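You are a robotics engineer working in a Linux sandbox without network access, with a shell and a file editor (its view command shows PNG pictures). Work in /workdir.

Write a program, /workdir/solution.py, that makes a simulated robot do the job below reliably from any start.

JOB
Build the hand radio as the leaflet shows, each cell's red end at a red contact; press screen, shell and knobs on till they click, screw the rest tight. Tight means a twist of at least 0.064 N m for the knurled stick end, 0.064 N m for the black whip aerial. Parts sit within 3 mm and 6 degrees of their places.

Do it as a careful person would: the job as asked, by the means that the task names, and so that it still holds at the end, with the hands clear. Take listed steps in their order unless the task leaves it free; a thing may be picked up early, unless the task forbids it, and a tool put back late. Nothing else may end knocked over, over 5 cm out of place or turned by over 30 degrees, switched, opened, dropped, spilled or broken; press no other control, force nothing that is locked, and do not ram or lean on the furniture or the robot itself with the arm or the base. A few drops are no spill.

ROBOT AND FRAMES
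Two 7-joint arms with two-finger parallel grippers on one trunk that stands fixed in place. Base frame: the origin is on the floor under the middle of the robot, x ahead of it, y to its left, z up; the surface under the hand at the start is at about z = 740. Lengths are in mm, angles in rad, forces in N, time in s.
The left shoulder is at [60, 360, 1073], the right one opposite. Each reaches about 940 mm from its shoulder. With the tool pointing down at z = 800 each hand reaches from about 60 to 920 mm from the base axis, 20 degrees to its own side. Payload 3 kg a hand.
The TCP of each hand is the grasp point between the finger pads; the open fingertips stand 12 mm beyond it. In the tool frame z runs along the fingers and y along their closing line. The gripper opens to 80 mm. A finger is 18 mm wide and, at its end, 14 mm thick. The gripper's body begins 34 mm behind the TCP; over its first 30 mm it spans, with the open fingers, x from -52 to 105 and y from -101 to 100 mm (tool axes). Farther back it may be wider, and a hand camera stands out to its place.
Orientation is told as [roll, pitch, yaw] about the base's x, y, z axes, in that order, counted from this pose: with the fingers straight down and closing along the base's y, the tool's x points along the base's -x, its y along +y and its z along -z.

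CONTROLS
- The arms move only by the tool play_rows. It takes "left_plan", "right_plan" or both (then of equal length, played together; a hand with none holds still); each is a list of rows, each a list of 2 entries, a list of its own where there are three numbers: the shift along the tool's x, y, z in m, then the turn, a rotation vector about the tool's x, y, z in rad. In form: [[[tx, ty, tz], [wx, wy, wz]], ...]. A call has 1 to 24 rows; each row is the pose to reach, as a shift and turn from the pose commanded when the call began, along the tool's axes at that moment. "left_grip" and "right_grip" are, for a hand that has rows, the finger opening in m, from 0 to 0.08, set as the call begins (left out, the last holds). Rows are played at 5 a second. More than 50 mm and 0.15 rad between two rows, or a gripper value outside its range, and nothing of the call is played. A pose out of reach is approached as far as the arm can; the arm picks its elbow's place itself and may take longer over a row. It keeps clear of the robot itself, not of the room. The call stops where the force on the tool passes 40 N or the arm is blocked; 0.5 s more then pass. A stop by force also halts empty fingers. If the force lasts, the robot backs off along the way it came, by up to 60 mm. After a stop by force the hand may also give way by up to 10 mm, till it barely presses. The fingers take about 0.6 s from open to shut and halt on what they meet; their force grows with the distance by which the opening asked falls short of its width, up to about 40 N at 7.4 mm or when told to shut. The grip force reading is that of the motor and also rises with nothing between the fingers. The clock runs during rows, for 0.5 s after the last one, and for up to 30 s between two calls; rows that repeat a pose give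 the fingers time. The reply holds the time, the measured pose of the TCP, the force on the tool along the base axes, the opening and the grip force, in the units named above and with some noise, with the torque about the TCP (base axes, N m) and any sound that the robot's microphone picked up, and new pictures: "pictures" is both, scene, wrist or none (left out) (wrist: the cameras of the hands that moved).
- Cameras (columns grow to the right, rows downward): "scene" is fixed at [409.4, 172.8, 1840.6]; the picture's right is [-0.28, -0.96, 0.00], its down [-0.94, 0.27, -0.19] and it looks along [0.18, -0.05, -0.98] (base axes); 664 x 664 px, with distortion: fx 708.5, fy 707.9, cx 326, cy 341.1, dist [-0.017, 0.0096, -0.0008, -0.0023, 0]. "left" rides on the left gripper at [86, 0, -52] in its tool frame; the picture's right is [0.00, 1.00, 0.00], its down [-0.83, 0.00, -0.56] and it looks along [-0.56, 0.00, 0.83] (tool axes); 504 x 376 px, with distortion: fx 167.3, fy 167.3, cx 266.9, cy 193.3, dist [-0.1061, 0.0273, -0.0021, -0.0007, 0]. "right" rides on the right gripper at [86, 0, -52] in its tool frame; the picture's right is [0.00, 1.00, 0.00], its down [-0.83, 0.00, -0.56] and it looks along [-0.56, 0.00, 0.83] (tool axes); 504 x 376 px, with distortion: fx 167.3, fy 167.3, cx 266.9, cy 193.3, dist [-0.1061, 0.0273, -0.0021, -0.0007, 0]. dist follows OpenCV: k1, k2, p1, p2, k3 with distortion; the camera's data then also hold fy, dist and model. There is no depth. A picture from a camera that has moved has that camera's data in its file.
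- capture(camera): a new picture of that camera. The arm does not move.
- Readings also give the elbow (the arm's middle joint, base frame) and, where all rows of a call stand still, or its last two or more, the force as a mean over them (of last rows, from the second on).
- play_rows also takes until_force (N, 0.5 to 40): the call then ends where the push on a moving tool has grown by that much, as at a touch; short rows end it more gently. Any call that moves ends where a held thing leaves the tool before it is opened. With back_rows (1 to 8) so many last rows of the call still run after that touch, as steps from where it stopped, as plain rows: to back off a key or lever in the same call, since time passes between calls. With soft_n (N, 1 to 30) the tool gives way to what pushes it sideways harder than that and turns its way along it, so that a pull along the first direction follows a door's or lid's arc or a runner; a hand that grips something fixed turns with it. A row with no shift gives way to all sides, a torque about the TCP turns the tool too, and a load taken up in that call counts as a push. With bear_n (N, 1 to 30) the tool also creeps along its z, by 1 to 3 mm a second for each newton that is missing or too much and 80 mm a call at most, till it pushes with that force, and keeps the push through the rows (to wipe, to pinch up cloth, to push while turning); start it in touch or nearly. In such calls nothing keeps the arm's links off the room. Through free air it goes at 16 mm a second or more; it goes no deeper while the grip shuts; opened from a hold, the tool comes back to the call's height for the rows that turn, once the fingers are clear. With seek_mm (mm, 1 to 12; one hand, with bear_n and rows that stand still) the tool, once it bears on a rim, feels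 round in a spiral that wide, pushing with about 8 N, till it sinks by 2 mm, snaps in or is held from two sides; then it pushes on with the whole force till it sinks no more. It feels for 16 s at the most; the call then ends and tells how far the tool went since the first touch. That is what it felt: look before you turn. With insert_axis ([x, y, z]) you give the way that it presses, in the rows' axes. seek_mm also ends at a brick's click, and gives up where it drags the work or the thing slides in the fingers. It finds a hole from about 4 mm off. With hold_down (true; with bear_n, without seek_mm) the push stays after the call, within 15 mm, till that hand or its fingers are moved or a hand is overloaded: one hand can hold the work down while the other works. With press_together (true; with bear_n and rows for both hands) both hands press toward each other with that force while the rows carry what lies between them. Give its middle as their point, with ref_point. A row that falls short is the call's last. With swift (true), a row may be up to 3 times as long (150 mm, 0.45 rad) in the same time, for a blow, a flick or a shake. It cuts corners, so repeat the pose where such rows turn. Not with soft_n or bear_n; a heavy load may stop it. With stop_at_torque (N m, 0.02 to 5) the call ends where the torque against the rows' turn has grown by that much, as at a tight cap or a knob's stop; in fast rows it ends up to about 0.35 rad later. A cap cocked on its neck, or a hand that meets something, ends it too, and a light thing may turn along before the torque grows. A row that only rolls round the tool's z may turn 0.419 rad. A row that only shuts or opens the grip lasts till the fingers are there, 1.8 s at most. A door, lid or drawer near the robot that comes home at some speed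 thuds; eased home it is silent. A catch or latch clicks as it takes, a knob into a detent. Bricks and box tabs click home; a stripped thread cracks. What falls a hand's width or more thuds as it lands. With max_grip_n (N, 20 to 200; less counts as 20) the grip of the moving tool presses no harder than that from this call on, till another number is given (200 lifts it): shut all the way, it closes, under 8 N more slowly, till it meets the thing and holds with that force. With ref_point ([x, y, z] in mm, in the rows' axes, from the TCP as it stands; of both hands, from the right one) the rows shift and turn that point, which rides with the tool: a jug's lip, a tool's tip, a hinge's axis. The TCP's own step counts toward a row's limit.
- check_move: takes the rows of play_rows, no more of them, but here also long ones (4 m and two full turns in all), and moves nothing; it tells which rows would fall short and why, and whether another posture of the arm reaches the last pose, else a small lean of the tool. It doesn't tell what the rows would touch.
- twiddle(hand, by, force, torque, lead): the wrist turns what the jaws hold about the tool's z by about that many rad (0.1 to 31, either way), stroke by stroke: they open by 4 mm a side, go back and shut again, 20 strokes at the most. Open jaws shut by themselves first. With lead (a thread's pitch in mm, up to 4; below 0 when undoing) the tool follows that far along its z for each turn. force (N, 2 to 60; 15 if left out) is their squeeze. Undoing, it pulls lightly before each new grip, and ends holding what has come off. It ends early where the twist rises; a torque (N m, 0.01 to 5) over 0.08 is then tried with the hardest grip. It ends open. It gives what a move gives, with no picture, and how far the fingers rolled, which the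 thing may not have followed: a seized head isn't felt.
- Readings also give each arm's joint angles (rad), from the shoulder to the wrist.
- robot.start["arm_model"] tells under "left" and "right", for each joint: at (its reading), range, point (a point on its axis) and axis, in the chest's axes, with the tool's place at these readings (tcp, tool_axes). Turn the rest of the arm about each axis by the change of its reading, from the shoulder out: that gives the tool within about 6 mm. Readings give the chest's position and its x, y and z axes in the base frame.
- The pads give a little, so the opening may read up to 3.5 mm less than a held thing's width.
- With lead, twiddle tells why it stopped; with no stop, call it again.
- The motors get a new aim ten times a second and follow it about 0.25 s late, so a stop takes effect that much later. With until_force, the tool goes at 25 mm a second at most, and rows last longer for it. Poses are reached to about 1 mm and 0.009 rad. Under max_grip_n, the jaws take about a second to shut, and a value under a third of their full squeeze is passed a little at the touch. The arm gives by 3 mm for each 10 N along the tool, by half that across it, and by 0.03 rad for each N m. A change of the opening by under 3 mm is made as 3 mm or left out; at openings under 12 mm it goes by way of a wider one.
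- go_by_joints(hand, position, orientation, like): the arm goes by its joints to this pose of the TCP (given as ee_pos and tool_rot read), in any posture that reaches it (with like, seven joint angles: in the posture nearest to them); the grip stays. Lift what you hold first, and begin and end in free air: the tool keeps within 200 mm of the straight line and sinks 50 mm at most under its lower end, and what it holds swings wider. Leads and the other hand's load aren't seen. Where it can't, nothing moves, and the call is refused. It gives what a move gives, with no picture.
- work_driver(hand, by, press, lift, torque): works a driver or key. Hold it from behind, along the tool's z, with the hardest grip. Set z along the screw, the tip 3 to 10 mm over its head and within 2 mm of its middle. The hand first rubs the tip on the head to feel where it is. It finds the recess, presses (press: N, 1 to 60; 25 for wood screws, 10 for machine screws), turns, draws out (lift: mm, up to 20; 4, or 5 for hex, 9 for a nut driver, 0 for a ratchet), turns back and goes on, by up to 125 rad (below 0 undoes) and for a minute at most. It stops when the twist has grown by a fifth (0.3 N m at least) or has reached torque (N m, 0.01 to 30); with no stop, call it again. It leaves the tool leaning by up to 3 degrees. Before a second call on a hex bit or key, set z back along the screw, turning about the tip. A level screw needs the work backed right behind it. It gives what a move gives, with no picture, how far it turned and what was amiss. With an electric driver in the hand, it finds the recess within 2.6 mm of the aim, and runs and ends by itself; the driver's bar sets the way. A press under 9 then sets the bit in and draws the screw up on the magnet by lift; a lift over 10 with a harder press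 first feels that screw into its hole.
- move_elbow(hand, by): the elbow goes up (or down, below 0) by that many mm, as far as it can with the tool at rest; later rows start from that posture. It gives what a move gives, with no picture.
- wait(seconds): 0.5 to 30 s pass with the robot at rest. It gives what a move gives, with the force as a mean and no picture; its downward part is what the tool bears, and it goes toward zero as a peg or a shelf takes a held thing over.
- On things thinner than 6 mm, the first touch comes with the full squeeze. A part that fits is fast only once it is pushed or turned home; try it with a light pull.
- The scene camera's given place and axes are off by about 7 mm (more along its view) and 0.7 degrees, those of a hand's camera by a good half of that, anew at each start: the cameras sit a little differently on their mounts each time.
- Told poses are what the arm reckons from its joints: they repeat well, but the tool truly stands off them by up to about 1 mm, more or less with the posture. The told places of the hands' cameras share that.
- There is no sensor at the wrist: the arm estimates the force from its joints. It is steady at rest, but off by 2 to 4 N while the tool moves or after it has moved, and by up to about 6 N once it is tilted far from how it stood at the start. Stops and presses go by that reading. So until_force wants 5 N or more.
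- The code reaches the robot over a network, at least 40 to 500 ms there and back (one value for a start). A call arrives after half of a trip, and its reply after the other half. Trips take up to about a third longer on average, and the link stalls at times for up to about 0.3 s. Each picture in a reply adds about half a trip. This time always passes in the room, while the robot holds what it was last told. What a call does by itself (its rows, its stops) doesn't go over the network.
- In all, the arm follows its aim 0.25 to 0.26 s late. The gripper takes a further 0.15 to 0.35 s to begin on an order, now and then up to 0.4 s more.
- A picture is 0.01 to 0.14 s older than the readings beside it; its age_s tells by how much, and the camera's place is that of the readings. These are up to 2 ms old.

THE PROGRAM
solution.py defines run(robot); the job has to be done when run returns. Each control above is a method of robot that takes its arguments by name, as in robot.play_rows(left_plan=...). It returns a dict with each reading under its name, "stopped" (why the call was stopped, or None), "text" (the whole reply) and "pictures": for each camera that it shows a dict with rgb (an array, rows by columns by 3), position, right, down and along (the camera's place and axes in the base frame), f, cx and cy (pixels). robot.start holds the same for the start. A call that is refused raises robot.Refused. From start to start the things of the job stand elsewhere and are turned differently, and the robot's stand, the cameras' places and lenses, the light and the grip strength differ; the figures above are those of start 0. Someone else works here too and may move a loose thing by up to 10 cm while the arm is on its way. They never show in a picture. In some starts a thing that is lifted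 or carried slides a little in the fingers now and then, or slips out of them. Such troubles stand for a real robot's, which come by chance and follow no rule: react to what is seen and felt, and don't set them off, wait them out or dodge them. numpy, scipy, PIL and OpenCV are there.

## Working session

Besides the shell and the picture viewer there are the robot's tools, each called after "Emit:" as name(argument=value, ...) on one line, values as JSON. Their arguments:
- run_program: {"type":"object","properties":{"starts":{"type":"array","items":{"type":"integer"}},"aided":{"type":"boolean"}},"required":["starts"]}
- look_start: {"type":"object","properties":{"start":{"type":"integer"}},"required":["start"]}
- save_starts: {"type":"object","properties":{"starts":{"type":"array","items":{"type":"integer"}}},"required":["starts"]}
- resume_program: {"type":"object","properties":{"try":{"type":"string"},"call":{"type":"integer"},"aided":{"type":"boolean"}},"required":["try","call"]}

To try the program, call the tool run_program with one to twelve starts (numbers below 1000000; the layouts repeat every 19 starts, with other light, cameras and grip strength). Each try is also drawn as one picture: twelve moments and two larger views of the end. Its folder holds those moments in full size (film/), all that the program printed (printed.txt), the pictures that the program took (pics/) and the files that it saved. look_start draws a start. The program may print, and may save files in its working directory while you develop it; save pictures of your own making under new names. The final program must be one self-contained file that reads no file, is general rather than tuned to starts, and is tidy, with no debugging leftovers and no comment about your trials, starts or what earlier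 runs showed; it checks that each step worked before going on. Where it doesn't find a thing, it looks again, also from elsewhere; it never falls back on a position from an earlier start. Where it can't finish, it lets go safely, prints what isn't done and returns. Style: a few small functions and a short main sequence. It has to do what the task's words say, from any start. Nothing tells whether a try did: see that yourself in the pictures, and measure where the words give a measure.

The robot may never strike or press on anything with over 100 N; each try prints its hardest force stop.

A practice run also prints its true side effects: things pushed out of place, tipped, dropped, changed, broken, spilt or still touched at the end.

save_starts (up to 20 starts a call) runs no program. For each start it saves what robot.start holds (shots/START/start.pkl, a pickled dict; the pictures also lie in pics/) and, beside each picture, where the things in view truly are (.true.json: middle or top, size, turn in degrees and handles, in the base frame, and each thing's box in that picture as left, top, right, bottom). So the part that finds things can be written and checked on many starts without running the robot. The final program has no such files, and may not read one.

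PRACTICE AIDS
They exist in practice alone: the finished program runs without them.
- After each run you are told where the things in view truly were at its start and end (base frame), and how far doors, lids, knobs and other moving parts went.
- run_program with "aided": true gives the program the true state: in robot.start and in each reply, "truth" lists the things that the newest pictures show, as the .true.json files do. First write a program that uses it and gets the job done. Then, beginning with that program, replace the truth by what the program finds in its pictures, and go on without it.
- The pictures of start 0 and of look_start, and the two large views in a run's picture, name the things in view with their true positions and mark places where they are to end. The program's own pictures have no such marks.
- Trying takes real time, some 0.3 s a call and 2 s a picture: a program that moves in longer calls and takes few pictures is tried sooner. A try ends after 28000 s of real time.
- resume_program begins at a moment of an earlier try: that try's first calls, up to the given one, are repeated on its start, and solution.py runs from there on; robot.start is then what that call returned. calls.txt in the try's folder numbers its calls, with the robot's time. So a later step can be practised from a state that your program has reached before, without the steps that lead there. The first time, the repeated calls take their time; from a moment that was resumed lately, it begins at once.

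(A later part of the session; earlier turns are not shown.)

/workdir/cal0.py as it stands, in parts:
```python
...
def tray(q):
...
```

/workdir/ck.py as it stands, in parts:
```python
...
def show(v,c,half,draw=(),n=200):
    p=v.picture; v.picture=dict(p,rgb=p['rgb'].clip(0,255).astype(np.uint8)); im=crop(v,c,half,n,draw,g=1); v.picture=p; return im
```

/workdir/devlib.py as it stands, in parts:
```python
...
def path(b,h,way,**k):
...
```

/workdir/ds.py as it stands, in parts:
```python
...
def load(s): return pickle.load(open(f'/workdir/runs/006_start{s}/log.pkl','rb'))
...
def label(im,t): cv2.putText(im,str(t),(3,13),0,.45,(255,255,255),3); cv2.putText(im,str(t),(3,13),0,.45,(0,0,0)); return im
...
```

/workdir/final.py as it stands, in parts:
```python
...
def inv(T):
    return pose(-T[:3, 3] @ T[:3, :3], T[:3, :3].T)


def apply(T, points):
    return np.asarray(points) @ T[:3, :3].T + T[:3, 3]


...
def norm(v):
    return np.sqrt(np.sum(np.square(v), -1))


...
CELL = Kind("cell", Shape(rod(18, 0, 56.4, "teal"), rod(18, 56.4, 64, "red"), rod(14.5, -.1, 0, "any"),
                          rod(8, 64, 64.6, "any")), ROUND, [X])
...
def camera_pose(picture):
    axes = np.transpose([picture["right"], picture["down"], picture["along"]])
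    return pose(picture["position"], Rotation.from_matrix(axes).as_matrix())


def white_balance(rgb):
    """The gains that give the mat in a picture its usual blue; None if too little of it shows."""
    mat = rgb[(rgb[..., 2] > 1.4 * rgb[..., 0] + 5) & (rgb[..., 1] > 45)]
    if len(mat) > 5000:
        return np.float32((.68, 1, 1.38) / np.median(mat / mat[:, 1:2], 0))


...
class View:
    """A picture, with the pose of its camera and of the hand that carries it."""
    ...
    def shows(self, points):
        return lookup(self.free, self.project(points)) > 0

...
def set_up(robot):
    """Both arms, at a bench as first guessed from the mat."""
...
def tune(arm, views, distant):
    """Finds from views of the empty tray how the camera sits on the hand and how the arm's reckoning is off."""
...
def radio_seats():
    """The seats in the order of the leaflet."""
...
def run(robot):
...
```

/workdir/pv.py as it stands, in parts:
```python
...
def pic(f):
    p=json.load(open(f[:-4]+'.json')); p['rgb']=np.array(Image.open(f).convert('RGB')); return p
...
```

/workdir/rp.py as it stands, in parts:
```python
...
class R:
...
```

Emit:
run_program(starts=[200,201,202,203,204,205,206,207,208,209,210,211])

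```text
start 200: the program ran to its end; ended at 1725 s after 631 calls; force stops 0; side effects: none; picture: runs/021_start200/film.png
truly, at the start (base frame, mm): round cell middle [544.0, 305.0, 758.0], turned -90.0 degrees; red stick gimbal middle [606.0, 402.0, 770.0], turned 20.0 degrees; trim pot middle [484.0, 228.0, 749.0], turned 53.0 degrees; round cell middle [589.0, 305.0, 758.0], turned -90.0 degrees; blue stick gimbal middle [739.0, 378.0, 773.0], turned -84.0 degrees; trim pot middle [532.0, 368.0, 770.0], turned -165.0 degrees; small speaker middle [754.0, 144.0, 758.0], turned 99.0 degrees; main circuit board middle [631.0, 165.0, 761.0], turned -90.0 degrees; sender module middle [805.0, 381.0, 765.0], turned -168.0 degrees; radio screen middle [832.0, 245.0, 752.0], turned 167.0 degrees; upper radio shell middle [655.0, -245.0, 769.0], turned -90.0 degrees; orange trim knob middle [468.0, -158.0, 747.0], turned 163.0 degrees; orange trim knob middle [488.0, -371.0, 747.0], turned -111.0 degrees; knurled stick end middle [477.0, -23.0, 746.0], turned -38.0 degrees; knurled stick end middle [537.0, -129.0, 755.0], turned 57.0 degrees; black whip aerial middle [755.0, -160.0, 790.0], turned -90.0 degrees
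truly, at the end (base frame, mm): red stick gimbal middle [649.0, 49.0, 778.0], turned 1.0 degrees; blue stick gimbal middle [651.0, -51.0, 778.0], turned -90.0 degrees; sender module middle [695.0, 0.0, 774.0], turned -88.0 degrees; radio screen middle [641.0, -1.0, 772.0], turned 91.0 degrees; upper radio shell middle [650.0, -1.0, 781.0], turned -89.0 degrees; orange trim knob middle [691.0, 58.0, 793.0], turned 168.0 degrees; orange trim knob middle [693.0, -58.0, 793.0], turned -108.0 degrees; knurled stick end middle [649.0, 49.0, 802.0], turned -114.0 degrees; knurled stick end middle [651.0, -51.0, 802.0], turned 137.0 degrees; black whip aerial middle [695.0, 0.0, 828.0], turned -75.0 degrees
Trying again: the cell slipped out of the fingers.
Trying again: the fingers met something beside the pot.
The radio is built.

start 201: the program ran to its end; ended at 1884 s after 701 calls; force stops 0; side effects: none; picture: runs/021_start201/film.png
truly, at the start (base frame, mm): round cell middle [434.0, 180.0, 749.0], turned 99.0 degrees; red stick gimbal middle [649.0, 328.0, 773.0], turned -173.0 degrees; trim pot middle [540.0, -67.0, 770.0], turned 125.0 degrees; round cell middle [589.0, 255.0, 758.0], turned -90.0 degrees; blue stick gimbal middle [665.0, 190.0, 773.0], turned -90.0 degrees; trim pot middle [526.0, 9.0, 770.0], turned 158.0 degrees; small speaker middle [756.0, 100.0, 758.0], turned 97.0 degrees; main circuit board middle [631.0, 115.0, 761.0], turned -90.0 degrees; sender module middle [858.0, 185.0, 760.0], turned -21.0 degrees; radio screen middle [747.0, 326.0, 761.0], turned 136.0 degrees; upper radio shell middle [655.0, -295.0, 769.0], turned -90.0 degrees; orange trim knob middle [446.0, -173.0, 747.0], turned -16.0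 degrees; orange trim knob middle [421.0, -239.0, 747.0], turned 105.0 degrees; knurled stick end middle [473.0, -50.0, 746.0], turned 131.0 degrees; knurled stick end middle [527.0, -205.0, 755.0], turned 47.0 degrees; black whip aerial middle [755.0, -210.0, 790.0], turned -90.0 degrees
truly, at the end (base frame, mm): red stick gimbal middle [650.0, 0.0, 778.0], turned -180.0 degrees; blue stick gimbal middle [651.0, -100.0, 778.0], turned -90.0 degrees; sender module middle [695.0, -50.0, 774.0], turned -89.0 degrees; radio screen middle [642.0, -51.0, 772.0], turned 90.0 degrees; upper radio shell middle [650.0, -50.0, 781.0], turned -90.0 degrees; orange trim knob middle [692.0, 8.0, 793.0], turned 15.0 degrees; orange trim knob middle [693.0, -108.0, 793.0], turned 95.0 degrees; knurled stick end middle [650.0, 0.0, 802.0], turned -86.0 degrees; knurled stick end middle [651.0, -100.0, 802.0], turned 141.0 degrees; black whip aerial middle [695.0, -50.0, 828.0], turned -78.0 degrees
Trying again: the sender has slid in the fingers.
Trying again: the knob has slid in the fingers.
Trying again: the stick end slipped out of the fingers.
The radio is built.

start 202: the program ran to its end; ended at 1815 s after 668 calls; force stops 0; side effects: none; picture: runs/021_start202/film.png
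truly, at the start (base frame, mm): round cell middle [451.0, 292.0, 749.0], turned -101.0 degrees; red stick gimbal middle [658.0, 264.0, 773.0], turned 25.0 degrees; trim pot middle [520.0, 57.0, 770.0], turned -123.0 degrees; round cell middle [589.0, 205.0, 758.0], turned -90.0 degrees; blue stick gimbal middle [665.0, 140.0, 773.0], turned -90.0 degrees; trim pot middle [469.0, 77.0, 751.0], turned 10.0 degrees; small speaker middle [782.0, -59.0, 758.0], turned -73.0 degrees; main circuit board middle [631.0, 65.0, 761.0], turned -90.0 degrees; sender module middle [725.0, 264.0, 769.0], turned -37.0 degrees; radio screen middle [810.0, 271.0, 752.0], turned -73.0 degrees; upper radio shell middle [655.0, -345.0, 769.0], turned -90.0 degrees; orange trim knob middle [466.0, -166.0, 747.0], turned 38.0 degrees; orange trim knob middle [470.0, -231.0, 747.0], turned 21.0 degrees; knurled stick end middle [394.0, -269.0, 746.0], turned -74.0 degrees; knurled stick end middle [521.0, -359.0, 755.0], turned -149.0 degrees; black whip aerial middle [755.0, -260.0, 790.0], turned -90.0 degrees
truly, at the end (base frame, mm): red stick gimbal middle [650.0, -50.0, 778.0], turned -1.0 degrees; blue stick gimbal middle [649.0, -149.0, 778.0], turned -90.0 degrees; sender module middle [695.0, -100.0, 774.0], turned -90.0 degrees; radio screen middle [641.0, -100.0, 772.0], turned -91.0 degrees; upper radio shell middle [650.0, -100.0, 781.0], turned -91.0 degrees; orange trim knob middle [693.0, -42.0, 793.0], turned 28.0 degrees; orange trim knob middle [691.0, -158.0, 793.0], turned 30.0 degrees; knurled stick end middle [649.0, -149.0, 802.0], turned -115.0 degrees; knurled stick end middle [650.0, -50.0, 802.0], turned 144.0 degrees; black whip aerial middle [695.0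, -100.0, 828.0], turned -95.0 degrees
Trying again: the speaker has slid in the fingers.
Trying again: the blue gimbal slipped out of the fingers.
The radio is built.

start 203: the program ran to its end; ended at 2040 s after 737 calls; force stops 0; side effects: none; picture: runs/021_start203/film.png
truly, at the start (base frame, mm): round cell middle [555.0, 394.0, 757.0], turned 169.0 degrees; red stick gimbal middle [796.0, 430.0, 773.0], turned -117.0 degrees; trim pot middle [581.0, 239.0, 770.0], turned 94.0 degrees; round cell middle [639.0, 355.0, 758.0], turned -90.0 degrees; blue stick gimbal middle [662.0, 453.0, 770.0], turned 170.0 degrees; trim pot middle [540.0, 357.0, 761.0], turned -5.0 degrees; small speaker middle [822.0, 143.0, 758.0], turned 91.0 degrees; main circuit board middle [681.0, 215.0, 761.0], turned -90.0 degrees; sender module middle [735.0, 411.0, 769.0], turned -176.0 degrees; radio screen middle [860.0, 319.0, 752.0], turned 88.0 degrees; upper radio shell middle [705.0, -195.0, 769.0], turned -90.0 degrees; orange trim knob middle [550.0, -204.0, 752.0], turned 15.0 degrees; orange trim knob middle [537.0, -3.0, 747.0], turned 148.0 degrees; knurled stick end middle [560.0, -133.0, 755.0], turned -135.0 degrees; knurled stick end middle [488.0, -134.0, 746.0], turned 163.0 degrees; black whip aerial middle [805.0, -110.0, 790.0], turned -90.0 degrees
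truly, at the end (base frame, mm): red stick gimbal middle [700.0, 100.0, 778.0], turned -89.0 degrees; blue stick gimbal middle [700.0, 0.0, 778.0], turned -179.0 degrees; radio screen middle [691.0, 49.0, 772.0], turned -90.0 degrees; upper radio shell middle [700.0, 50.0, 781.0], turned -90.0 degrees; orange trim knob middle [742.0, -8.0, 793.0], turned -5.0 degrees; orange trim knob middle [742.0, 107.0, 793.0], turned 145.0 degrees; knurled stick end middle [700.0, 100.0, 802.0], turned -173.0 degrees; knurled stick end middle [700.0, 0.0, 802.0], turned -113.0 degrees; black whip aerial middle [745.0, 50.0, 828.0], turned -100.0 degrees
Trying again: the sender has slid in the fingers.
Trying again: the pot has slid in the fingers.
Trying again: the upper shell slipped out of the fingers.
The radio is built.

start 204: the program ran to its end; ended at 1862 s after 714 calls; force stops 0; side effects: none; picture: runs/021_start204/film.png
truly, at the start (base frame, mm): round cell middle [582.0, 489.0, 749.0], turned -38.0 degrees; red stick gimbal middle [624.0, 402.0, 770.0], turned -69.0 degrees; trim pot middle [461.0, -1.0, 761.0], turned 90.0 degrees; round cell middle [589.0, 305.0, 758.0], turned -90.0 degrees; blue stick gimbal middle [665.0, 240.0, 773.0], turned -90.0 degrees; trim pot middle [460.0, 73.0, 761.0], turned 132.0 degrees; small speaker middle [768.0, 90.0, 758.0], turned 112.0 degrees; main circuit board middle [631.0, 165.0, 761.0], turned -90.0 degrees; sender module middle [771.0, 424.0, 748.0], turned -149.0 degrees; radio screen middle [838.0, 286.0, 752.0], turned -32.0 degrees; upper radio shell middle [655.0, -245.0, 769.0], turned -90.0 degrees; orange trim knob middle [539.0, -368.0, 756.0], turned 113.0 degrees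; orange trim knob middle [594.0, -370.0, 756.0], turned -125.0 degrees; knurled stick end middle [545.0, -127.0, 755.0], turned 177.0 degrees; knurled stick end middle [493.0, -267.0, 746.0], turned -17.0 degrees; black whip aerial middle [755.0, -160.0, 790.0], turned -90.0 degrees
truly, at the end (base frame, mm): red stick gimbal middle [651.0, 50.0, 778.0], turned -91.0 degrees; blue stick gimbal middle [650.0, -50.0, 778.0], turned -90.0 degrees; radio screen middle [642.0, 0.0, 772.0], turned -90.0 degrees; upper radio shell middle [650.0, 0.0, 781.0], turned -90.0 degrees; orange trim knob middle [692.0, -58.0, 793.0], turned 102.0 degrees; orange trim knob middle [693.0, 58.0, 793.0], turned -132.0 degrees; knurled stick end middle [651.0, 50.0, 802.0], turned 148.0 degrees; knurled stick end middle [650.0, -50.0, 802.0], turned 149.0 degrees; black whip aerial middle [695.0, -1.0, 828.0], turned -96.0 degrees
Trying again: the screen is not where it was.
The radio is built.

start 205: the program ran to its end; ended at 2501 s after 1013 calls; force stops 0; side effects: none; picture: runs/021_start205/film.png
truly, at the start (base frame, mm): round cell middle [534.0, 410.0, 754.0], turned -17.0 degrees; red stick gimbal middle [794.0, 462.0, 773.0], turned -81.0 degrees; trim pot middle [536.0, 105.0, 761.0], turned 128.0 degrees; round cell middle [640.0, 475.0, 758.0], turned 68.0 degrees; blue stick gimbal middle [715.0, 340.0, 773.0], turned -90.0 degrees; trim pot middle [506.0, 250.0, 761.0], turned 153.0 degrees; small speaker middle [814.0, 283.0, 758.0], turned 87.0 degrees; main circuit board middle [681.0, 265.0, 761.0], turned -90.0 degrees; sender module middle [736.0, 468.0, 769.0], turned -137.0 degrees; radio screen middle [904.0,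 393.0, 752.0], turned 54.0 degrees; upper radio shell middle [705.0, -145.0, 769.0], turned -90.0 degrees; orange trim knob middle [545.0, -239.0, 747.0], turned -94.0 degrees; orange trim knob middle [591.0, -308.0, 750.0], turned -3.0 degrees; knurled stick end middle [581.0, 43.0, 755.0], turned 28.0 degrees; knurled stick end middle [582.0, -74.0, 755.0], turned 127.0 degrees; black whip aerial middle [805.0, -60.0, 790.0], turned -90.0 degrees
truly, at the end (base frame, mm): red stick gimbal middle [700.0, 150.0, 778.0], turned -89.0 degrees; blue stick gimbal middle [700.0, 50.0, 778.0], turned -90.0 degrees; main circuit board middle [701.0, 101.0, 763.0], turned -89.0 degrees; radio screen middle [691.0, 100.0, 772.0], turned -89.0 degrees; upper radio shell middle [700.0, 100.0, 781.0], turned -90.0 degrees; orange trim knob middle [742.0, 158.0, 793.0], turned -90.0 degrees; orange trim knob middle [742.0, 42.0, 793.0], turned 70.0 degrees; knurled stick end middle [700.0, 50.0, 802.0], turned 140.0 degrees; knurled stick end middle [700.0, 150.0, 802.0], turned 91.0 degrees; black whip aerial middle [745.0, 100.0, 828.0], turned -97.0 degrees
Trying again: the cell did not go in.
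Trying again: the cell is not in its place.
Trying again: the cell is not in its place.
Trying again: the cell is not in its place.
Trying again: the cell is not in its place.
Trying again: the cell is not in its place.
Trying again: the cell is not in its place.
Trying again: the cell is not in its place.
Trying again: the cell is not in its place.
Trying again: the cell is not in its place.
Trying again: the cell is not in its place.
Trying again: the knob is not under the hand.
The radio is built.

start 206: the program ran to its end; ended at 1888 s after 732 calls; force stops 0; side effects: none; picture: runs/021_start206/film.png
truly, at the start (base frame, mm): round cell middle [545.0, 387.0, 749.0], turned 84.0 degrees; red stick gimbal middle [877.0, 328.0, 764.0], turned 30.0 degrees; trim pot middle [524.0, 294.0, 749.0], turned 75.0 degrees; round cell middle [620.0, 364.0, 758.0], turned 178.0 degrees; blue stick gimbal middle [706.0, 427.0, 764.0], turned -117.0 degrees; trim pot middle [537.0, 186.0, 761.0], turned -137.0 degrees; small speaker middle [833.0, 13.0, 758.0], turned -113.0 degrees; main circuit board middle [681.0, 165.0, 761.0], turned -90.0 degrees; sender module middle [779.0, 365.0, 769.0], turned 134.0 degrees; radio screen middle [790.0, 240.0, 761.0], turned -90.0 degrees; upper radio shell middle [705.0, -245.0, 769.0], turned -90.0 degrees; orange trim knob middle [575.0, -73.0, 756.0], turned 176.0 degrees; orange trim knob middle [537.0, -287.0, 747.0], turned 55.0 degrees; knurled stick end middle [521.0, -181.0, 746.0], turned -122.0 degrees; knurled stick end middle [543.0, -236.0, 746.0], turned 118.0 degrees; black whip aerial middle [805.0, -160.0, 790.0], turned -90.0 degrees
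truly, at the end (base frame, mm): red stick gimbal middle [701.0, 50.0, 778.0], turned -179.0 degrees; blue stick gimbal middle [701.0, -50.0, 778.0], turned -90.0 degrees; radio screen middle [692.0, -1.0, 772.0], turned -90.0 degrees; upper radio shell middle [701.0, 0.0, 781.0], turned -90.0 degrees; orange trim knob middle [743.0, 57.0, 793.0], turned 177.0 degrees; orange trim knob middle [743.0, -58.0, 793.0], turned 47.0 degrees; knurled stick end middle [701.0, 50.0, 802.0], turned 178.0 degrees; knurled stick end middle [701.0, -50.0, 802.0], turned 40.0 degrees; black whip aerial middle [746.0, 0.0, 828.0], turned -80.0 degrees
Trying again: the sender has slid in the fingers.
Trying again: the screen has slid in the fingers.
Trying again: the screen has slid in the fingers.
Trying again: the blue gimbal slipped out of the fingers.
The radio is built.

start 207: the program ran to its end; ended at 2041 s after 715 calls; force stops 0; side effects: none; picture: runs/021_start207/film.png
truly, at the start (base frame, mm): round cell middle [547.0, 165.0, 755.0], turned -5.0 degrees; red stick gimbal middle [856.0, 228.0, 770.0], turned 106.0 degrees; trim pot middle [564.0, -55.0, 770.0], turned -27.0 degrees; round cell middle [639.0, 205.0, 758.0], turned -90.0 degrees; blue stick gimbal middle [715.0, 140.0, 773.0], turned -90.0 degrees; trim pot middle [510.0, 278.0, 761.0], turned 102.0 degrees; small speaker middle [802.0, -170.0, 758.0], turned 138.0 degrees; main circuit board middle [681.0, 65.0, 761.0], turned -90.0 degrees; sender module middle [656.0, 271.0, 769.0], turned 6.0 degrees; radio screen middle [748.0, 285.0, 761.0], turned -36.0 degrees; upper radio shell middle [705.0, -345.0, 769.0], turned -90.0 degrees; orange trim knob middle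 [509.0, -109.0, 747.0], turned -119.0 degrees; orange trim knob middle [540.0, -277.0, 747.0], turned -108.0 degrees; knurled stick end middle [595.0, -247.0, 755.0], turned 167.0 degrees; knurled stick end middle [547.0, -373.0, 746.0], turned -84.0 degrees; black whip aerial middle [805.0, -260.0, 790.0], turned -90.0 degrees
truly, at the end (base frame, mm): red stick gimbal middle [700.0, -49.0, 778.0], turned 91.0 degrees; blue stick gimbal middle [701.0, -149.0, 778.0], turned 91.0 degrees; radio screen middle [692.0, -99.0, 772.0], turned -90.0 degrees; upper radio shell middle [700.0, -99.0, 781.0], turned -90.0 degrees; orange trim knob middle [742.0, -41.0, 793.0], turned -126.0 degrees; orange trim knob middle [743.0, -157.0, 793.0], turned -107.0 degrees; knurled stick end middle [700.0, -49.0, 802.0], turned 149.0 degrees; knurled stick end middle [701.0, -149.0, 802.0], turned 113.0 degrees; black whip aerial middle [745.0, -99.0, 828.0], turned -84.0 degrees
Trying again: the speaker is not under the hand.
Trying again: the speaker is not where it was.
Trying again: the screen has slid in the fingers.
Trying again: the stick end has slid in the fingers.
The radio is built.

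start 208: the program ran to its end; ended at 1329 s after 493 calls; force stops 0; side effects: none; picture: runs/021_start208/film.png
truly, at the start (base frame, mm): round cell middle [537.0, 335.0, 754.0], turned -148.0 degrees; red stick gimbal middle [719.0, 433.0, 773.0], turned 124.0 degrees; trim pot middle [523.0, 147.0, 761.0], turned 160.0 degrees; round cell middle [588.0, 528.0, 749.0], turned -155.0 degrees; blue stick gimbal middle [715.0, 290.0, 773.0], turned -90.0 degrees; trim pot middle [599.0, 163.0, 770.0], turned 82.0 degrees; small speaker middle [800.0, 195.0, 758.0], turned 48.0 degrees; main circuit board middle [681.0, 215.0, 761.0], turned -90.0 degrees; sender module middle [863.0, 351.0, 760.0], turned -1.0 degrees; radio screen middle [864.0, 414.0, 752.0], turned -4.0 degrees; upper radio shell middle [705.0, -195.0, 769.0], turned -90.0 degrees; orange trim knob middle [589.0, -132.0, 756.0], turned -12.0 degrees; orange trim knob middle [614.0, -87.0, 756.0], turned 31.0 degrees; knurled stick end middle [530.0, -70.0, 746.0], turned -31.0 degrees; knurled stick end middle [496.0, -118.0, 746.0], turned -27.0 degrees; black whip aerial middle [805.0, -110.0, 790.0], turned -90.0 degrees
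truly, at the end (base frame, mm): round cell middle [657.0, 98.0, 766.0], turned -90.0 degrees; red stick gimbal middle [701.0, 100.0, 778.0], turned 91.0 degrees; trim pot middle [743.0, -8.0, 775.0], turned 90.0 degrees; round cell middle [657.0, 1.0, 766.0], turned -90.0 degrees; blue stick gimbal middle [701.0, 0.0, 778.0], turned -90.0 degrees; trim pot middle [743.0, 108.0, 775.0], turned 91.0 degrees; small speaker middle [657.0, 49.0, 763.0], turned 26.0 degrees; main circuit board middle [702.0, 50.0, 763.0], turned -90.0 degrees; sender module middle [746.0, 50.0, 774.0], turned 90.0 degrees; radio screen middle [692.0, 50.0, 772.0], turned -90.0 degrees; upper radio shell middle [705.0, -195.0, 769.0], turned -90.0 degrees; orange trim knob middle [589.0, -132.0, 756.0], turned -12.0 degrees; orange trim knob middle [614.0, -87.0, 756.0], turned 31.0 degrees; knurled stick end middle [530.0, -70.0, 746.0], turned -31.0 degrees; knurled stick end middle [496.0, -118.0, 746.0], turned -27.0 degrees; black whip aerial middle [805.0, -110.0, 790.0], turned -90.0 degrees
Trying again: the board is not in its place.
Trying again: there is no way to take the board.
Trying again: there is no way to take the board.
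Trying again: there is no way to take the board.
Trying again: there is no way to take the board.
Trying again: there is no way to take the board.
Trying again: there is no way to take the board.
Trying again: there is no way to take the board.
Stopped: there is no way to take the board.
Not fitted: board, upper shell, knob, knob, stick end, stick end, aerial.

start 209: the program ran to its end; ended at 2053 s after 703 calls; force stops 0; side effects: none; picture: runs/021_start209/film.png
truly, at the start (base frame, mm): round cell middle [535.0, 378.0, 749.0], turned 106.0 degrees; red stick gimbal middle [719.0, 432.0, 773.0], turned 113.0 degrees; trim pot middle [539.0, 156.0, 761.0], turned -134.0 degrees; round cell middle [639.0, 355.0, 758.0], turned -90.0 degrees; blue stick gimbal middle [898.0, 415.0, 764.0], turned -51.0 degrees; trim pot middle [614.0, 430.0, 770.0], turned 25.0 degrees; small speaker middle [778.0, 181.0, 758.0], turned -10.0 degrees; main circuit board middle [681.0, 215.0, 761.0], turned -90.0 degrees; sender module middle [867.0, 321.0, 749.0], turned -44.0 degrees; radio screen middle [790.0, 290.0, 761.0], turned -90.0 degrees; upper radio shell middle [705.0, -195.0, 769.0], turned -90.0 degrees; orange trim knob middle [602.0, 90.0, 756.0], turned -24.0 degrees; orange trim knob middle [446.0, -63.0, 747.0], turned 19.0 degrees; knurled stick end middle [534.0, 29.0, 746.0], turned -105.0 degrees; knurled stick end middle [544.0, -131.0, 746.0], turned 162.0 degrees; black whip aerial middle [805.0, -110.0, 790.0], turned -90.0 degrees
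truly, at the end (base frame, mm): red stick gimbal middle [700.0, 100.0, 778.0], turned 91.0 degrees; blue stick gimbal middle [700.0, 0.0, 778.0], turned 2.0 degrees; radio screen middle [691.0, 50.0, 772.0], turned -89.0 degrees; upper radio shell middle [700.0, 50.0, 781.0], turned -89.0 degrees; orange trim knob middle [741.0, 108.0, 793.0], turned -30.0 degrees; orange trim knob middle [743.0, -8.0, 793.0], turned 4.0 degrees; knurled stick end middle [700.0, 100.0, 802.0], turned 13.0 degrees; knurled stick end middle [700.0, 0.0, 802.0], turned 157.0 degrees; black whip aerial middle [745.0, 50.0, 828.0], turned -91.0 degrees
The radio is built.

start 210: the program ran to its end; ended at 1915 s after 642 calls; force stops 0; side effects: none; picture: runs/021_start210/film.png
truly, at the start (base frame, mm): round cell middle [525.0, 70.0, 749.0], turned -6.0 degrees; red stick gimbal middle [859.0, 224.0, 769.0], turned -156.0 degrees; trim pot middle [519.0, -146.0, 761.0], turned 79.0 degrees; round cell middle [639.0, 205.0, 758.0], turned -90.0 degrees; blue stick gimbal middle [675.0, 277.0, 773.0], turned 167.0 degrees; trim pot middle [509.0, 190.0, 761.0], turned 91.0 degrees; small speaker middle [639.0, 19.0, 758.0], turned -180.0 degrees; main circuit board middle [681.0, 65.0, 761.0], turned -90.0 degrees; sender module middle [854.0, 161.0, 766.0], turned -17.0 degrees; radio screen middle [726.0, 347.0, 752.0], turned 2.0 degrees; upper radio shell middle [705.0, -345.0, 769.0], turned -90.0 degrees; orange trim knob middle [541.0, -144.0, 750.0], turned -92.0 degrees; orange trim knob middle [495.0, -297.0, 747.0], turned -135.0 degrees; knurled stick end middle [538.0, -251.0, 746.0], turned -113.0 degrees; knurled stick end middle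 [537.0, -351.0, 746.0], turned -153.0 degrees; black whip aerial middle [805.0, -260.0, 790.0], turned -90.0 degrees
truly, at the end (base frame, mm): red stick gimbal middle [700.0, -50.0, 778.0], turned -179.0 degrees; blue stick gimbal middle [701.0, -150.0, 778.0], turned -180.0 degrees; sender module middle [746.0, -100.0, 774.0], turned 91.0 degrees; radio screen middle [692.0, -100.0, 772.0], turned 90.0 degrees; upper radio shell middle [701.0, -100.0, 781.0], turned -90.0 degrees; orange trim knob middle [742.0, -42.0, 793.0], turned -126.0 degrees; orange trim knob middle [743.0, -158.0, 793.0], turned -148.0 degrees; knurled stick end middle [700.0, -50.0, 802.0], turned 171.0 degrees; knurled stick end middle [701.0, -150.0, 802.0], turned 20.0 degrees; black whip aerial middle [746.0, -100.0, 828.0], turned -91.0 degrees
The radio is built.

start 211: the program ran to its end; ended at 1882 s after 642 calls; force stops 0; side effects: none; picture: runs/021_start211/film.png
truly, at the start (base frame, mm): round cell middle [460.0, 391.0, 749.0], turned -130.0 degrees; red stick gimbal middle [665.0, 315.0, 773.0], turned -90.0 degrees; trim pot middle [434.0, 109.0, 761.0], turned 80.0 degrees; round cell middle [589.0, 305.0, 758.0], turned -90.0 degrees; blue stick gimbal middle [670.0, 380.0, 773.0], turned 94.0 degrees; trim pot middle [540.0, -23.0, 770.0], turned 42.0 degrees; small speaker middle [647.0, 118.0, 758.0], turned -110.0 degrees; main circuit board middle [631.0, 165.0, 761.0], turned -90.0 degrees; sender module middle [858.0, 291.0, 760.0], turned 149.0 degrees; radio screen middle [823.0, 333.0, 760.0], turned -167.0 degrees; upper radio shell middle [655.0, -245.0, 769.0], turned -90.0 degrees; orange trim knob middle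 [465.0, -125.0, 747.0], turned -140.0 degrees; orange trim knob middle [490.0, -393.0, 747.0], turned 56.0 degrees; knurled stick end middle [481.0, -85.0, 746.0], turned 84.0 degrees; knurled stick end middle [495.0, -271.0, 746.0], turned -86.0 degrees; black whip aerial middle [755.0, -160.0, 790.0], turned -90.0 degrees
truly, at the end (base frame, mm): red stick gimbal middle [650.0, 49.0, 778.0], turned -89.0 degrees; blue stick gimbal middle [650.0, -51.0, 778.0], turned 90.0 degrees; sender module middle [695.0, -1.0, 774.0], turned 91.0 degrees; radio screen middle [641.0, -1.0, 772.0], turned 90.0 degrees; upper radio shell middle [650.0, -1.0, 781.0], turned -90.0 degrees; orange trim knob middle [693.0, 57.0, 793.0], turned -134.0 degrees; orange trim knob middle [692.0, -58.0, 793.0], turned 60.0 degrees; knurled stick end middle [650.0, 49.0, 802.0], turned 61.0 degrees; knurled stick end middle [650.0, -51.0, 802.0], turned -139.0 degrees; black whip aerial middle [695.0, -1.0, 828.0], turned -75.0 degrees
The radio is built.
```

```bash
cd /workdir; ls runs/021_start208 runs/021_start208/pics | head -30; ls runs/021_start208/pics | tail -50 | tr '\n' ' '; tail -75 runs/021_start208/calls.txt | cut -c1-200
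```

```text
runs/021_start208:
calls.txt
film
film.png
pics
printed.txt
solution.py

runs/021_start208/pics:
000_left.json
000_left.png
000_right.json
000_right.png
000_scene.json
000_scene.png
005_left.json
005_left.png
008_left.json
008_left.png
011_left.json
011_left.png
013_left.json
013_left.png
016_left.json
016_left.png
019_left.json
019_left.png
021_left.json
021_left.png
024_left.json
474_left.json 474_left.png 476_left.json 476_left.png 478_left.json 478_left.png 480_left.json 480_left.png 482_left.json 482_left.png 484_left.json 484_left.png 491_scene.json 491_scene.png 493_left.json 493_left.png 495_left.json 495_left.png 497_left.json 497_left.png 499_left.json 499_left.png 501_left.json 501_left.png 503_left.json 503_left.png 510_scene.json 510_scene.png 512_left.json 512_left.png 514_left.json 514_left.png 516_left.json 516_left.png 518_left.json 518_left.png 524_scene.json 524_scene.png 526_left.json 526_left.png 528_left.json 528_left.png 531_left.json 531_left.png 533_left.json 533_left.png 535_left.json 535_left.png 537_left.json 537_left.png 419 1044.4 s go_by_joints
420 1046.8 s play_rows
421 1047.7 s go_by_joints
422 1053.3 s play_rows
423 1056.2 s play_rows
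424 1057.7 s go_by_joints
425 1057.8 s capture
426 1062.5 s play_rows
427 1063.3 s play_rows
428 1066.5 s play_rows
429 1067.3 s play_rows
430 1069.9 s play_rows
431 1070.7 s play_rows
432 1073.5 s play_rows
433 1074.3 s play_rows
434 1076.6 s play_rows
435 1077.4 s play_rows
436 1083.3 s play_rows
437 1084.2 s play_rows
438 1115.1 s go_by_joints
439 1117.5 s play_rows
440 1118.4 s go_by_joints
441 1123.2 s play_rows
442 1125.0 s go_by_joints
443 1125.2 s capture
444 1130.0 s play_rows
445 1130.9 s play_rows
446 1134.1 s play_rows
447 1134.9 s play_rows
448 1137.6 s play_rows
449 1138.5 s play_rows
450 1141.5 s play_rows
451 1142.3 s play_rows
452 1144.5 s play_rows
453 1145.4 s play_rows
454 1151.4 s play_rows
455 1152.2 s play_rows
456 1183.1 s go_by_joints
457 1185.6 s play_rows
458 1186.5 s go_by_joints
459 1191.2 s play_rows
460 1193.0 s go_by_joints
461 1193.2 s capture
462 1197.9 s play_rows
463 1198.8 s play_rows
464 1200.6 s play_rows
465 1201.5 s play_rows
466 1203.8 s play_rows
467 1204.6 s play_rows
468 1210.7 s play_rows
469 1211.5 s play_rows
470 1242.4 s go_by_joints
471 1244.9 s play_rows
472 1245.7 s go_by_joints
473 1250.5 s play_rows
474 1252.5 s go_by_joints
475 1252.7 s capture
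476 1257.4 s play_rows
477 1258.2 s play_rows
478 1261.8 s play_rows
479 1262.6 s play_rows
480 1269.8 s play_rows
481 1274.1 s play_rows
482 1274.9 s play_rows
483 1279.6 s play_rows
484 1280.5 s play_rows
485 1282.9 s play_rows
486 1283.7 s play_rows
487 1287.3 s play_rows
488 1288.2 s play_rows
489 1319.1 s go_by_joints
490 1321.5 s play_rows
491 1322.4 s go_by_joints
492 1328.0 s play_rows
493 1329.2 s go_by_joints
```

View /workdir/runs/021_start208/film.png

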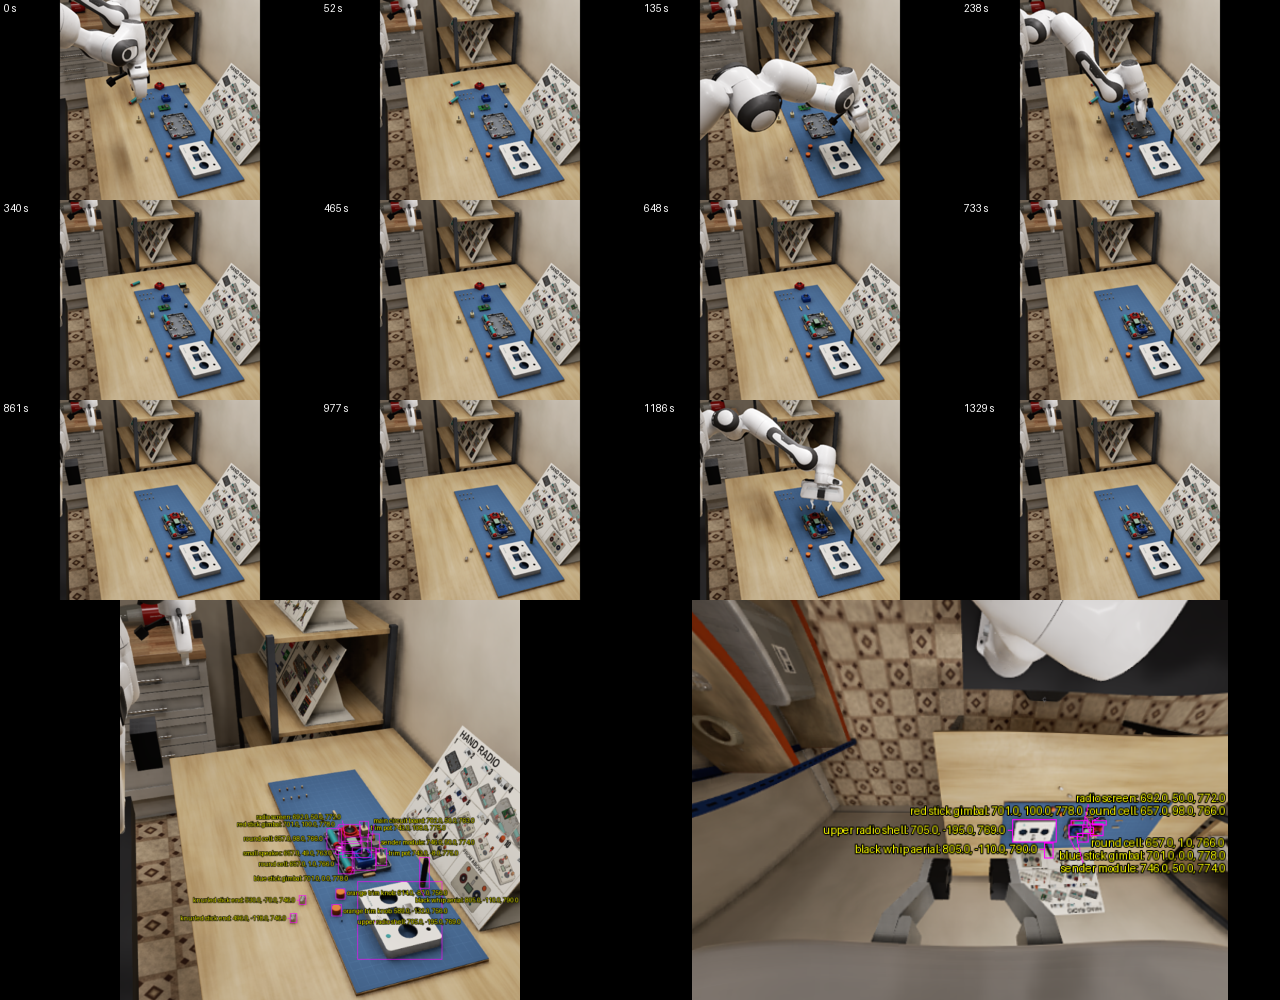

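```bash
cd /workdir; cat pv.py | head -60; ls runs/021_start205/pics/*.png | xargs -n1 basename | tr '\n' ' ' | cut -c1-4000; cat runs/021_start205/pics/005_left.json
```

```text
"""views from a run's pics with the calibrated mounts of a checkpoint"""
from ds import *
import devrun,json,glob
from dv import truth
from g_job import *
from PIL import Image
def pic(f):
    p=json.load(open(f[:-4]+'.json')); p['rgb']=np.array(Image.open(f).convert('RGB')); return p
def run_views(run,arms):
    out=[]
    for f in sorted(glob.glob(f'/workdir/runs/{run}/pics/*.png')):
        n,side=f.split('/')[-1][:-4].split('_')
        if side=='scene': continue
        arm=arms[side=='right']; p=pic(f); p0=pic(f'/workdir/runs/{run}/pics/000_{side}.png')
        told=pose((86,0,-52),np.transpose([[0,1,0],unit(np.array([-.83,0,-.56])),unit(np.array([-.56,0,.83]))]))
        c=camera_pose(p); tilt=np.radians(34); told=pose((86,0,-52),np.transpose([[0,1,0],[-np.cos(tilt),0,-np.sin(tilt)],[-np.sin(tilt),0,np.cos(tilt)]]))
        if getattr(arm,'told',None) is not None: told=arm.told
        tool=inv(arm.bias)@c@inv(told)
        v=View(p,tool@arm.mount,tool); v.n=int(n); v.side=side; out.append(v)
    return out
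000_left.png 000_right.png 000_scene.png 005_left.png 008_left.png 010_left.png 013_left.png 015_left.png 018_left.png 020_left.png 023_left.png 025_left.png 028_left.png 030_left.png 036_right.png 038_right.png 041_right.png 044_right.png 046_right.png 049_right.png 051_right.png 054_right.png 056_right.png 059_right.png 061_right.png 067_left.png 071_left.png 078_right.png 080_right.png 085_left.png 088_left.png 090_left.png 093_left.png 095_left.png 098_left.png 1000_right.png 1003_right.png 100_left.png 1017_right.png 1020_scene.png 1022_right.png 1024_right.png 1026_right.png 1028_right.png 102_left.png 1031_right.png 1038_right.png 1040_right.png 1044_left.png 1046_left.png 1049_left.png 105_left.png 1062_left.png 107_left.png 113_right.png 116_right.png 121_left.png 123_left.png 125_left.png 127_left.png 133_right.png 135_right.png 137_right.png 139_right.png 143_scene.png 144_scene.png 146_left.png 148_left.png 150_left.png 153_left.png 156_left.png 178_scene.png 180_left.png 182_left.png 184_left.png 186_left.png 189_left.png 191_left.png 194_left.png 207_left.png 209_left.png 211_left.png 218_scene.png 220_left.png 222_left.png 224_left.png 226_left.png 228_left.png 231_left.png 237_left.png 239_left.png 241_left.png 248_scene.png 250_left.png 252_left.png 254_left.png 256_left.png 263_left.png 265_left.png 267_left.png 273_scene.png 275_left.png 277_left.png 279_left.png 281_left.png 287_left.png 289_left.png 292_left.png 298_scene.png 300_left.png 302_left.png 304_left.png 306_left.png 309_left.png 322_left.png 324_left.png 326_left.png 329_scene.png 331_left.png 333_left.png 336_left.png 338_left.png 342_left.png 351_left.png 353_left.png 355_left.png 361_scene.png 363_left.png 365_left.png 367_left.png 369_left.png 371_left.png 375_right.png 377_right.png 384_right.png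 386_right.png 388_right.png 394_scene.png 396_left.png 398_left.png 400_left.png 403_left.png 405_left.png 407_left.png 412_right.png 414_right.png 417_right.png 425_right.png 427_right.png 429_right.png 431_right.png 437_right.png 439_right.png 441_right.png 448_scene.png 450_left.png 452_left.png 454_left.png 456_left.png 458_left.png 462_right.png 464_right.png 470_right.png 472_right.png 475_right.png 481_scene.png 483_left.png 485_left.png 487_left.png 491_right.png 493_right.png 499_right.png 501_right.png 503_right.png 510_scene.png 512_left.png 514_left.png 516_left.png 518_left.png 520_left.png 526_left.png 528_left.png 530_left.png 536_scene.png 538_left.png 540_left.png 542_left.png 546_right.png 548_right.png 551_right.png 561_right.png 564_scene.png 566_left.png 568_left.png 571_left.png 573_left.png 576_left.png 586_left.png 589_scene.png 591_left.png 593_left.png 596_left.png 598_left.png 601_left.png 609_left.png 612_scene.png 614_left.png 616_left.png 618_left.png 620_left.png 623_left.png 633_left.png 636_scene.png 638_left.png 641_left.png 643_left.png 645_left.png 647_left.png 649_left.png 652_left.png 660_left.png 662_left.png 665_left.png 667_left.png 670_left.png 677_left.png 679_left.png 683_right.png 685_right.png 688_right.png 697_right.png 700_scene.png 702_right.png 704_right.png 706_right.png 708_right.png 712_left.png 714_left.png 716_left.png 718_left.png 721_left.png 729_left.png 732_scene.png 734_left.png 736_left.png 738_left.png 740_left.png 743_left.png 751_left.png 754_scene.png 756_right.png 758_right.png 763_left.png 765_left.png 768_left.png 778_left.png 782_scene.png 784_left.png 786_left.png 788_left.png 790_left.png 792_left.png 794_left.png 797_left.png 805_left.png 808_scene.png 810_left.png 812_left.png 815_left.png 817_left.png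 819_left.png 821_left.png 825_right.png 827_right.png 829_right.png 831_right.png 834_right.png 842_right.png 845_scene.png 847_right.png 849_right.png 854_left.png 860_scene.png 862_right.png 864_right.png 866_right.png 868_right.png 870_right.png 872_right.png 874_right.png 876_right.png 878_right.png 880_right.png 884_left.png 886_left.png 889_left.png 897_left.png 900_scene.
{"position": [718.1, 146.6, 925.3], "right": [0.9497, -0.3132, 0.0047], "down": [-0.262, -0.7862, 0.5597], "along": [-0.1717, -0.5328, -0.8287], "f": 167.3, "cx": 266.9, "cy": 193.3, "fy": 167.3, "dist": [-0.1061, 0.0273, -0.0021, -0.0007, 0], "model": "radial", "age_s": 0.045}
```

View /workdir/runs/021_start205/film.png

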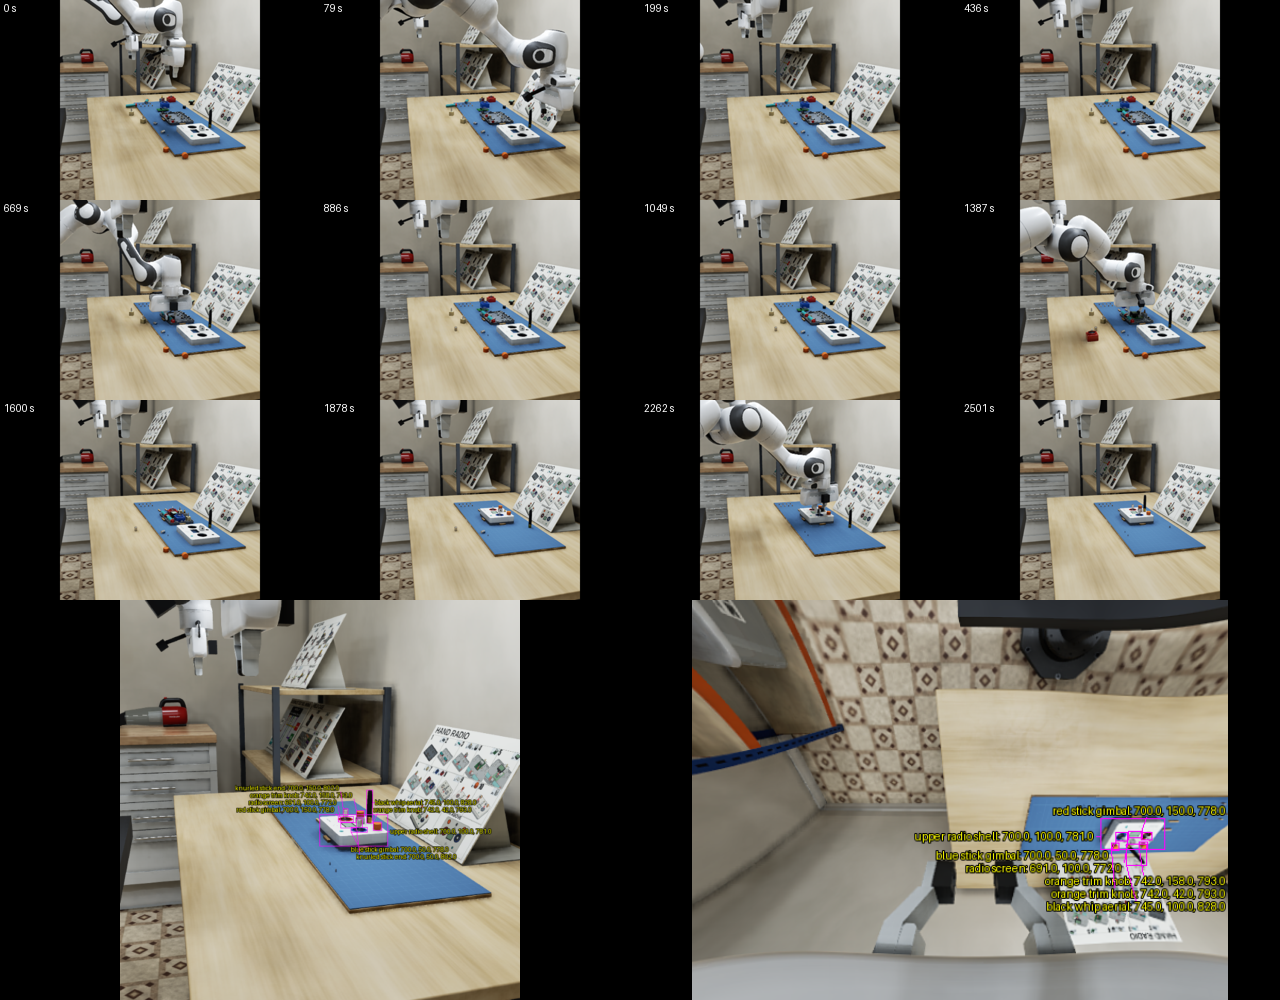

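```bash
cd /workdir; cat ds.py; cat > rq.py <<'EOF'
"""calibrated views of a run of the final program (no trace); view.n is the picture's number"""
from rp import *
from ck import show
def num(f): return int(f.split('/')[-1].split('_')[0])
class Replay:
    def __init__(s,run):
        s.run=run; st=int(run.split('start')[1]); cache=f'/workdir/v/rq_{run}.pkl'
        F=sorted(glob.glob(f'/workdir/runs/{run}/pics/*.png'),key=num)
        s.scenes={num(f):f for f in F if 'scene' in f.split('/')[-1]}
        s.P={num(f):f for f in F if num(f) and num(f) not in s.scenes}
        start=pickle.load(open(f'/workdir/shots/{st%19}/start.pkl','rb'))
        for k in start['pictures']: start['pictures'][k]=dict(start['pictures'][k],**pic(f'/workdir/runs/{run}/pics/000_{k}.png')) if k=='scene' else start['pictures'][k]
        s.arms=arms=set_up(R(start)); s.bench=arms[0].bench
        first=sorted(s.scenes)[1]
        if os.path.exists(cache):
            s.bench.tray,d=pickle.load(open(cache,'rb'))
            for a,x in zip(arms,d): a.mount,a.bias,a.gains=x
            return
        for a in arms:
            a.mount=TOLD; N=[n for n in s.P if n<first and a.side in s.P[n].split('/')[-1]]
            a.gains=white_balance(pic(s.P[N[0]])['rgb'])
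            V=[s.view(n) for n in N]; near,far=V[:4],V[4:11]; tune(a,near,far)
            tune(a,near+[s.view(n) for n in N[-4:]],far)
        pickle.dump((s.bench.tray,[(a.mount,a.bias,a.gains) for a in arms]),open(cache,'wb'))
    def view(s,n,opening=80):
        a=s.arms['right' in s.P[n].split('/')[-1]]; p=pic(s.P[n]); p['rgb']=p['rgb']*a.gains
        tool=inv(a.bias)@camera_pose(p)@inv(TOLD); v=View(p,tool@a.mount,tool,opening); v.n=n; return v
def sheet(ims,w,out='/workdir/v/a.png'):
    ims=list(ims); ims+=[np.zeros_like(ims[0])]*(-len(ims)%w)
    cv2.imwrite(out,np.vstack([np.hstack(ims[k:k+w]) for k in range(0,len(ims),w)]))
EOF
cat > t53.py <<'EOF'
from rq import *
Q=Replay(sys.argv[1]); b=Q.bench; print(b.tray[:3,3])
S=radio_seats(); lo,hi=map(int,sys.argv[2:4])
c=apply(b.tray,(-44,0,16))
V=[Q.view(n,20) for n in Q.P if lo<=n<=hi]
V=[v for v in V if v.shows(c) and norm(v.eye-c)<230]
sheet([label(show(v,c,95,[(CELL.shape,b.tray@s.T) for s in S[:2]],n=310),v.n) for v in V[:16]],4)
EOF
OMP_NUM_THREADS=1 python t53.py 021_start205 150 245
```

```text
import sys; sys.path[:0]=['/workdir','/workdir/src']
import pickle,numpy as np,cv2
from dv import grid,gam
STARTS=[0,1,2,4,5,6,7,10,13,14,15,16]
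def load(s): return pickle.load(open(f'/workdir/runs/006_start{s}/log.pkl','rb'))
from c_see import *
np.set_printoptions(precision=2,suppress=True,linewidth=220)
def views_of(s,d=None):
    d=d or load(s); cal=pickle.load(open('/workdir/v/cal.pkl','rb'))
    out=[]
    for e in d['log']:
        v=View(e['picture'],e['tool']@cal[s,e['side']][1],e['tool']); v.tag=e['tag']; v.side=e['side']; out.append(v)
    return d,out,cal[s,'left'][0]
def crop(v,c,half,n=240,draw=(),g=.7,col=(0,255,255)):
    c=np.array(c,float); dd=unit(c-v.eye); up=Z if abs(dd[2])<.995 else v.camera[:3,1]
    r=unit(np.cross(dd,up)); dn=np.cross(dd,r); k=(np.arange(n)+.5-n/2)/n*2*half
    uv=v.project(c+k[None,:,None]*r+k[:,None,None]*dn).astype(np.float32)
    im=gam(cv2.remap(np.ascontiguousarray(v.picture['rgb'][...,::-1]),uv[...,0],uv[...,1],cv2.INTER_CUBIC),g)
    for sh,T in draw:
        P=sh.outline(T,v.eye)[0]; q=P-v.eye; q=q*(norm(c-v.eye)/(q@dd))[:,None]
        for a,b in zip(q@r,q@dn):
            cv2.circle(im,(int((a/half+1)*n/2*16-8),int((b/half+1)*n/2*16-8)),12,col,-1,cv2.LINE_AA,4)
    return im
def label(im,t): cv2.putText(im,str(t),(3,13),0,.45,(255,255,255),3); cv2.putText(im,str(t),(3,13),0,.45,(0,0,0)); return im
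NAMES={'round cell':CELL,'red stick gimbal':RED_GIMBAL,'blue stick gimbal':BLUE_GIMBAL,'trim pot':POT,'small speaker':SPEAKER,'main circuit board':BOARD,'sender module':SENDER,'radio screen':SCREEN,'upper radio shell':SHELL,'orange trim knob':KNOB,'knurled stick end':STICK,'black whip aerial':AERIAL}
[700.75  99.35 747.56]
```

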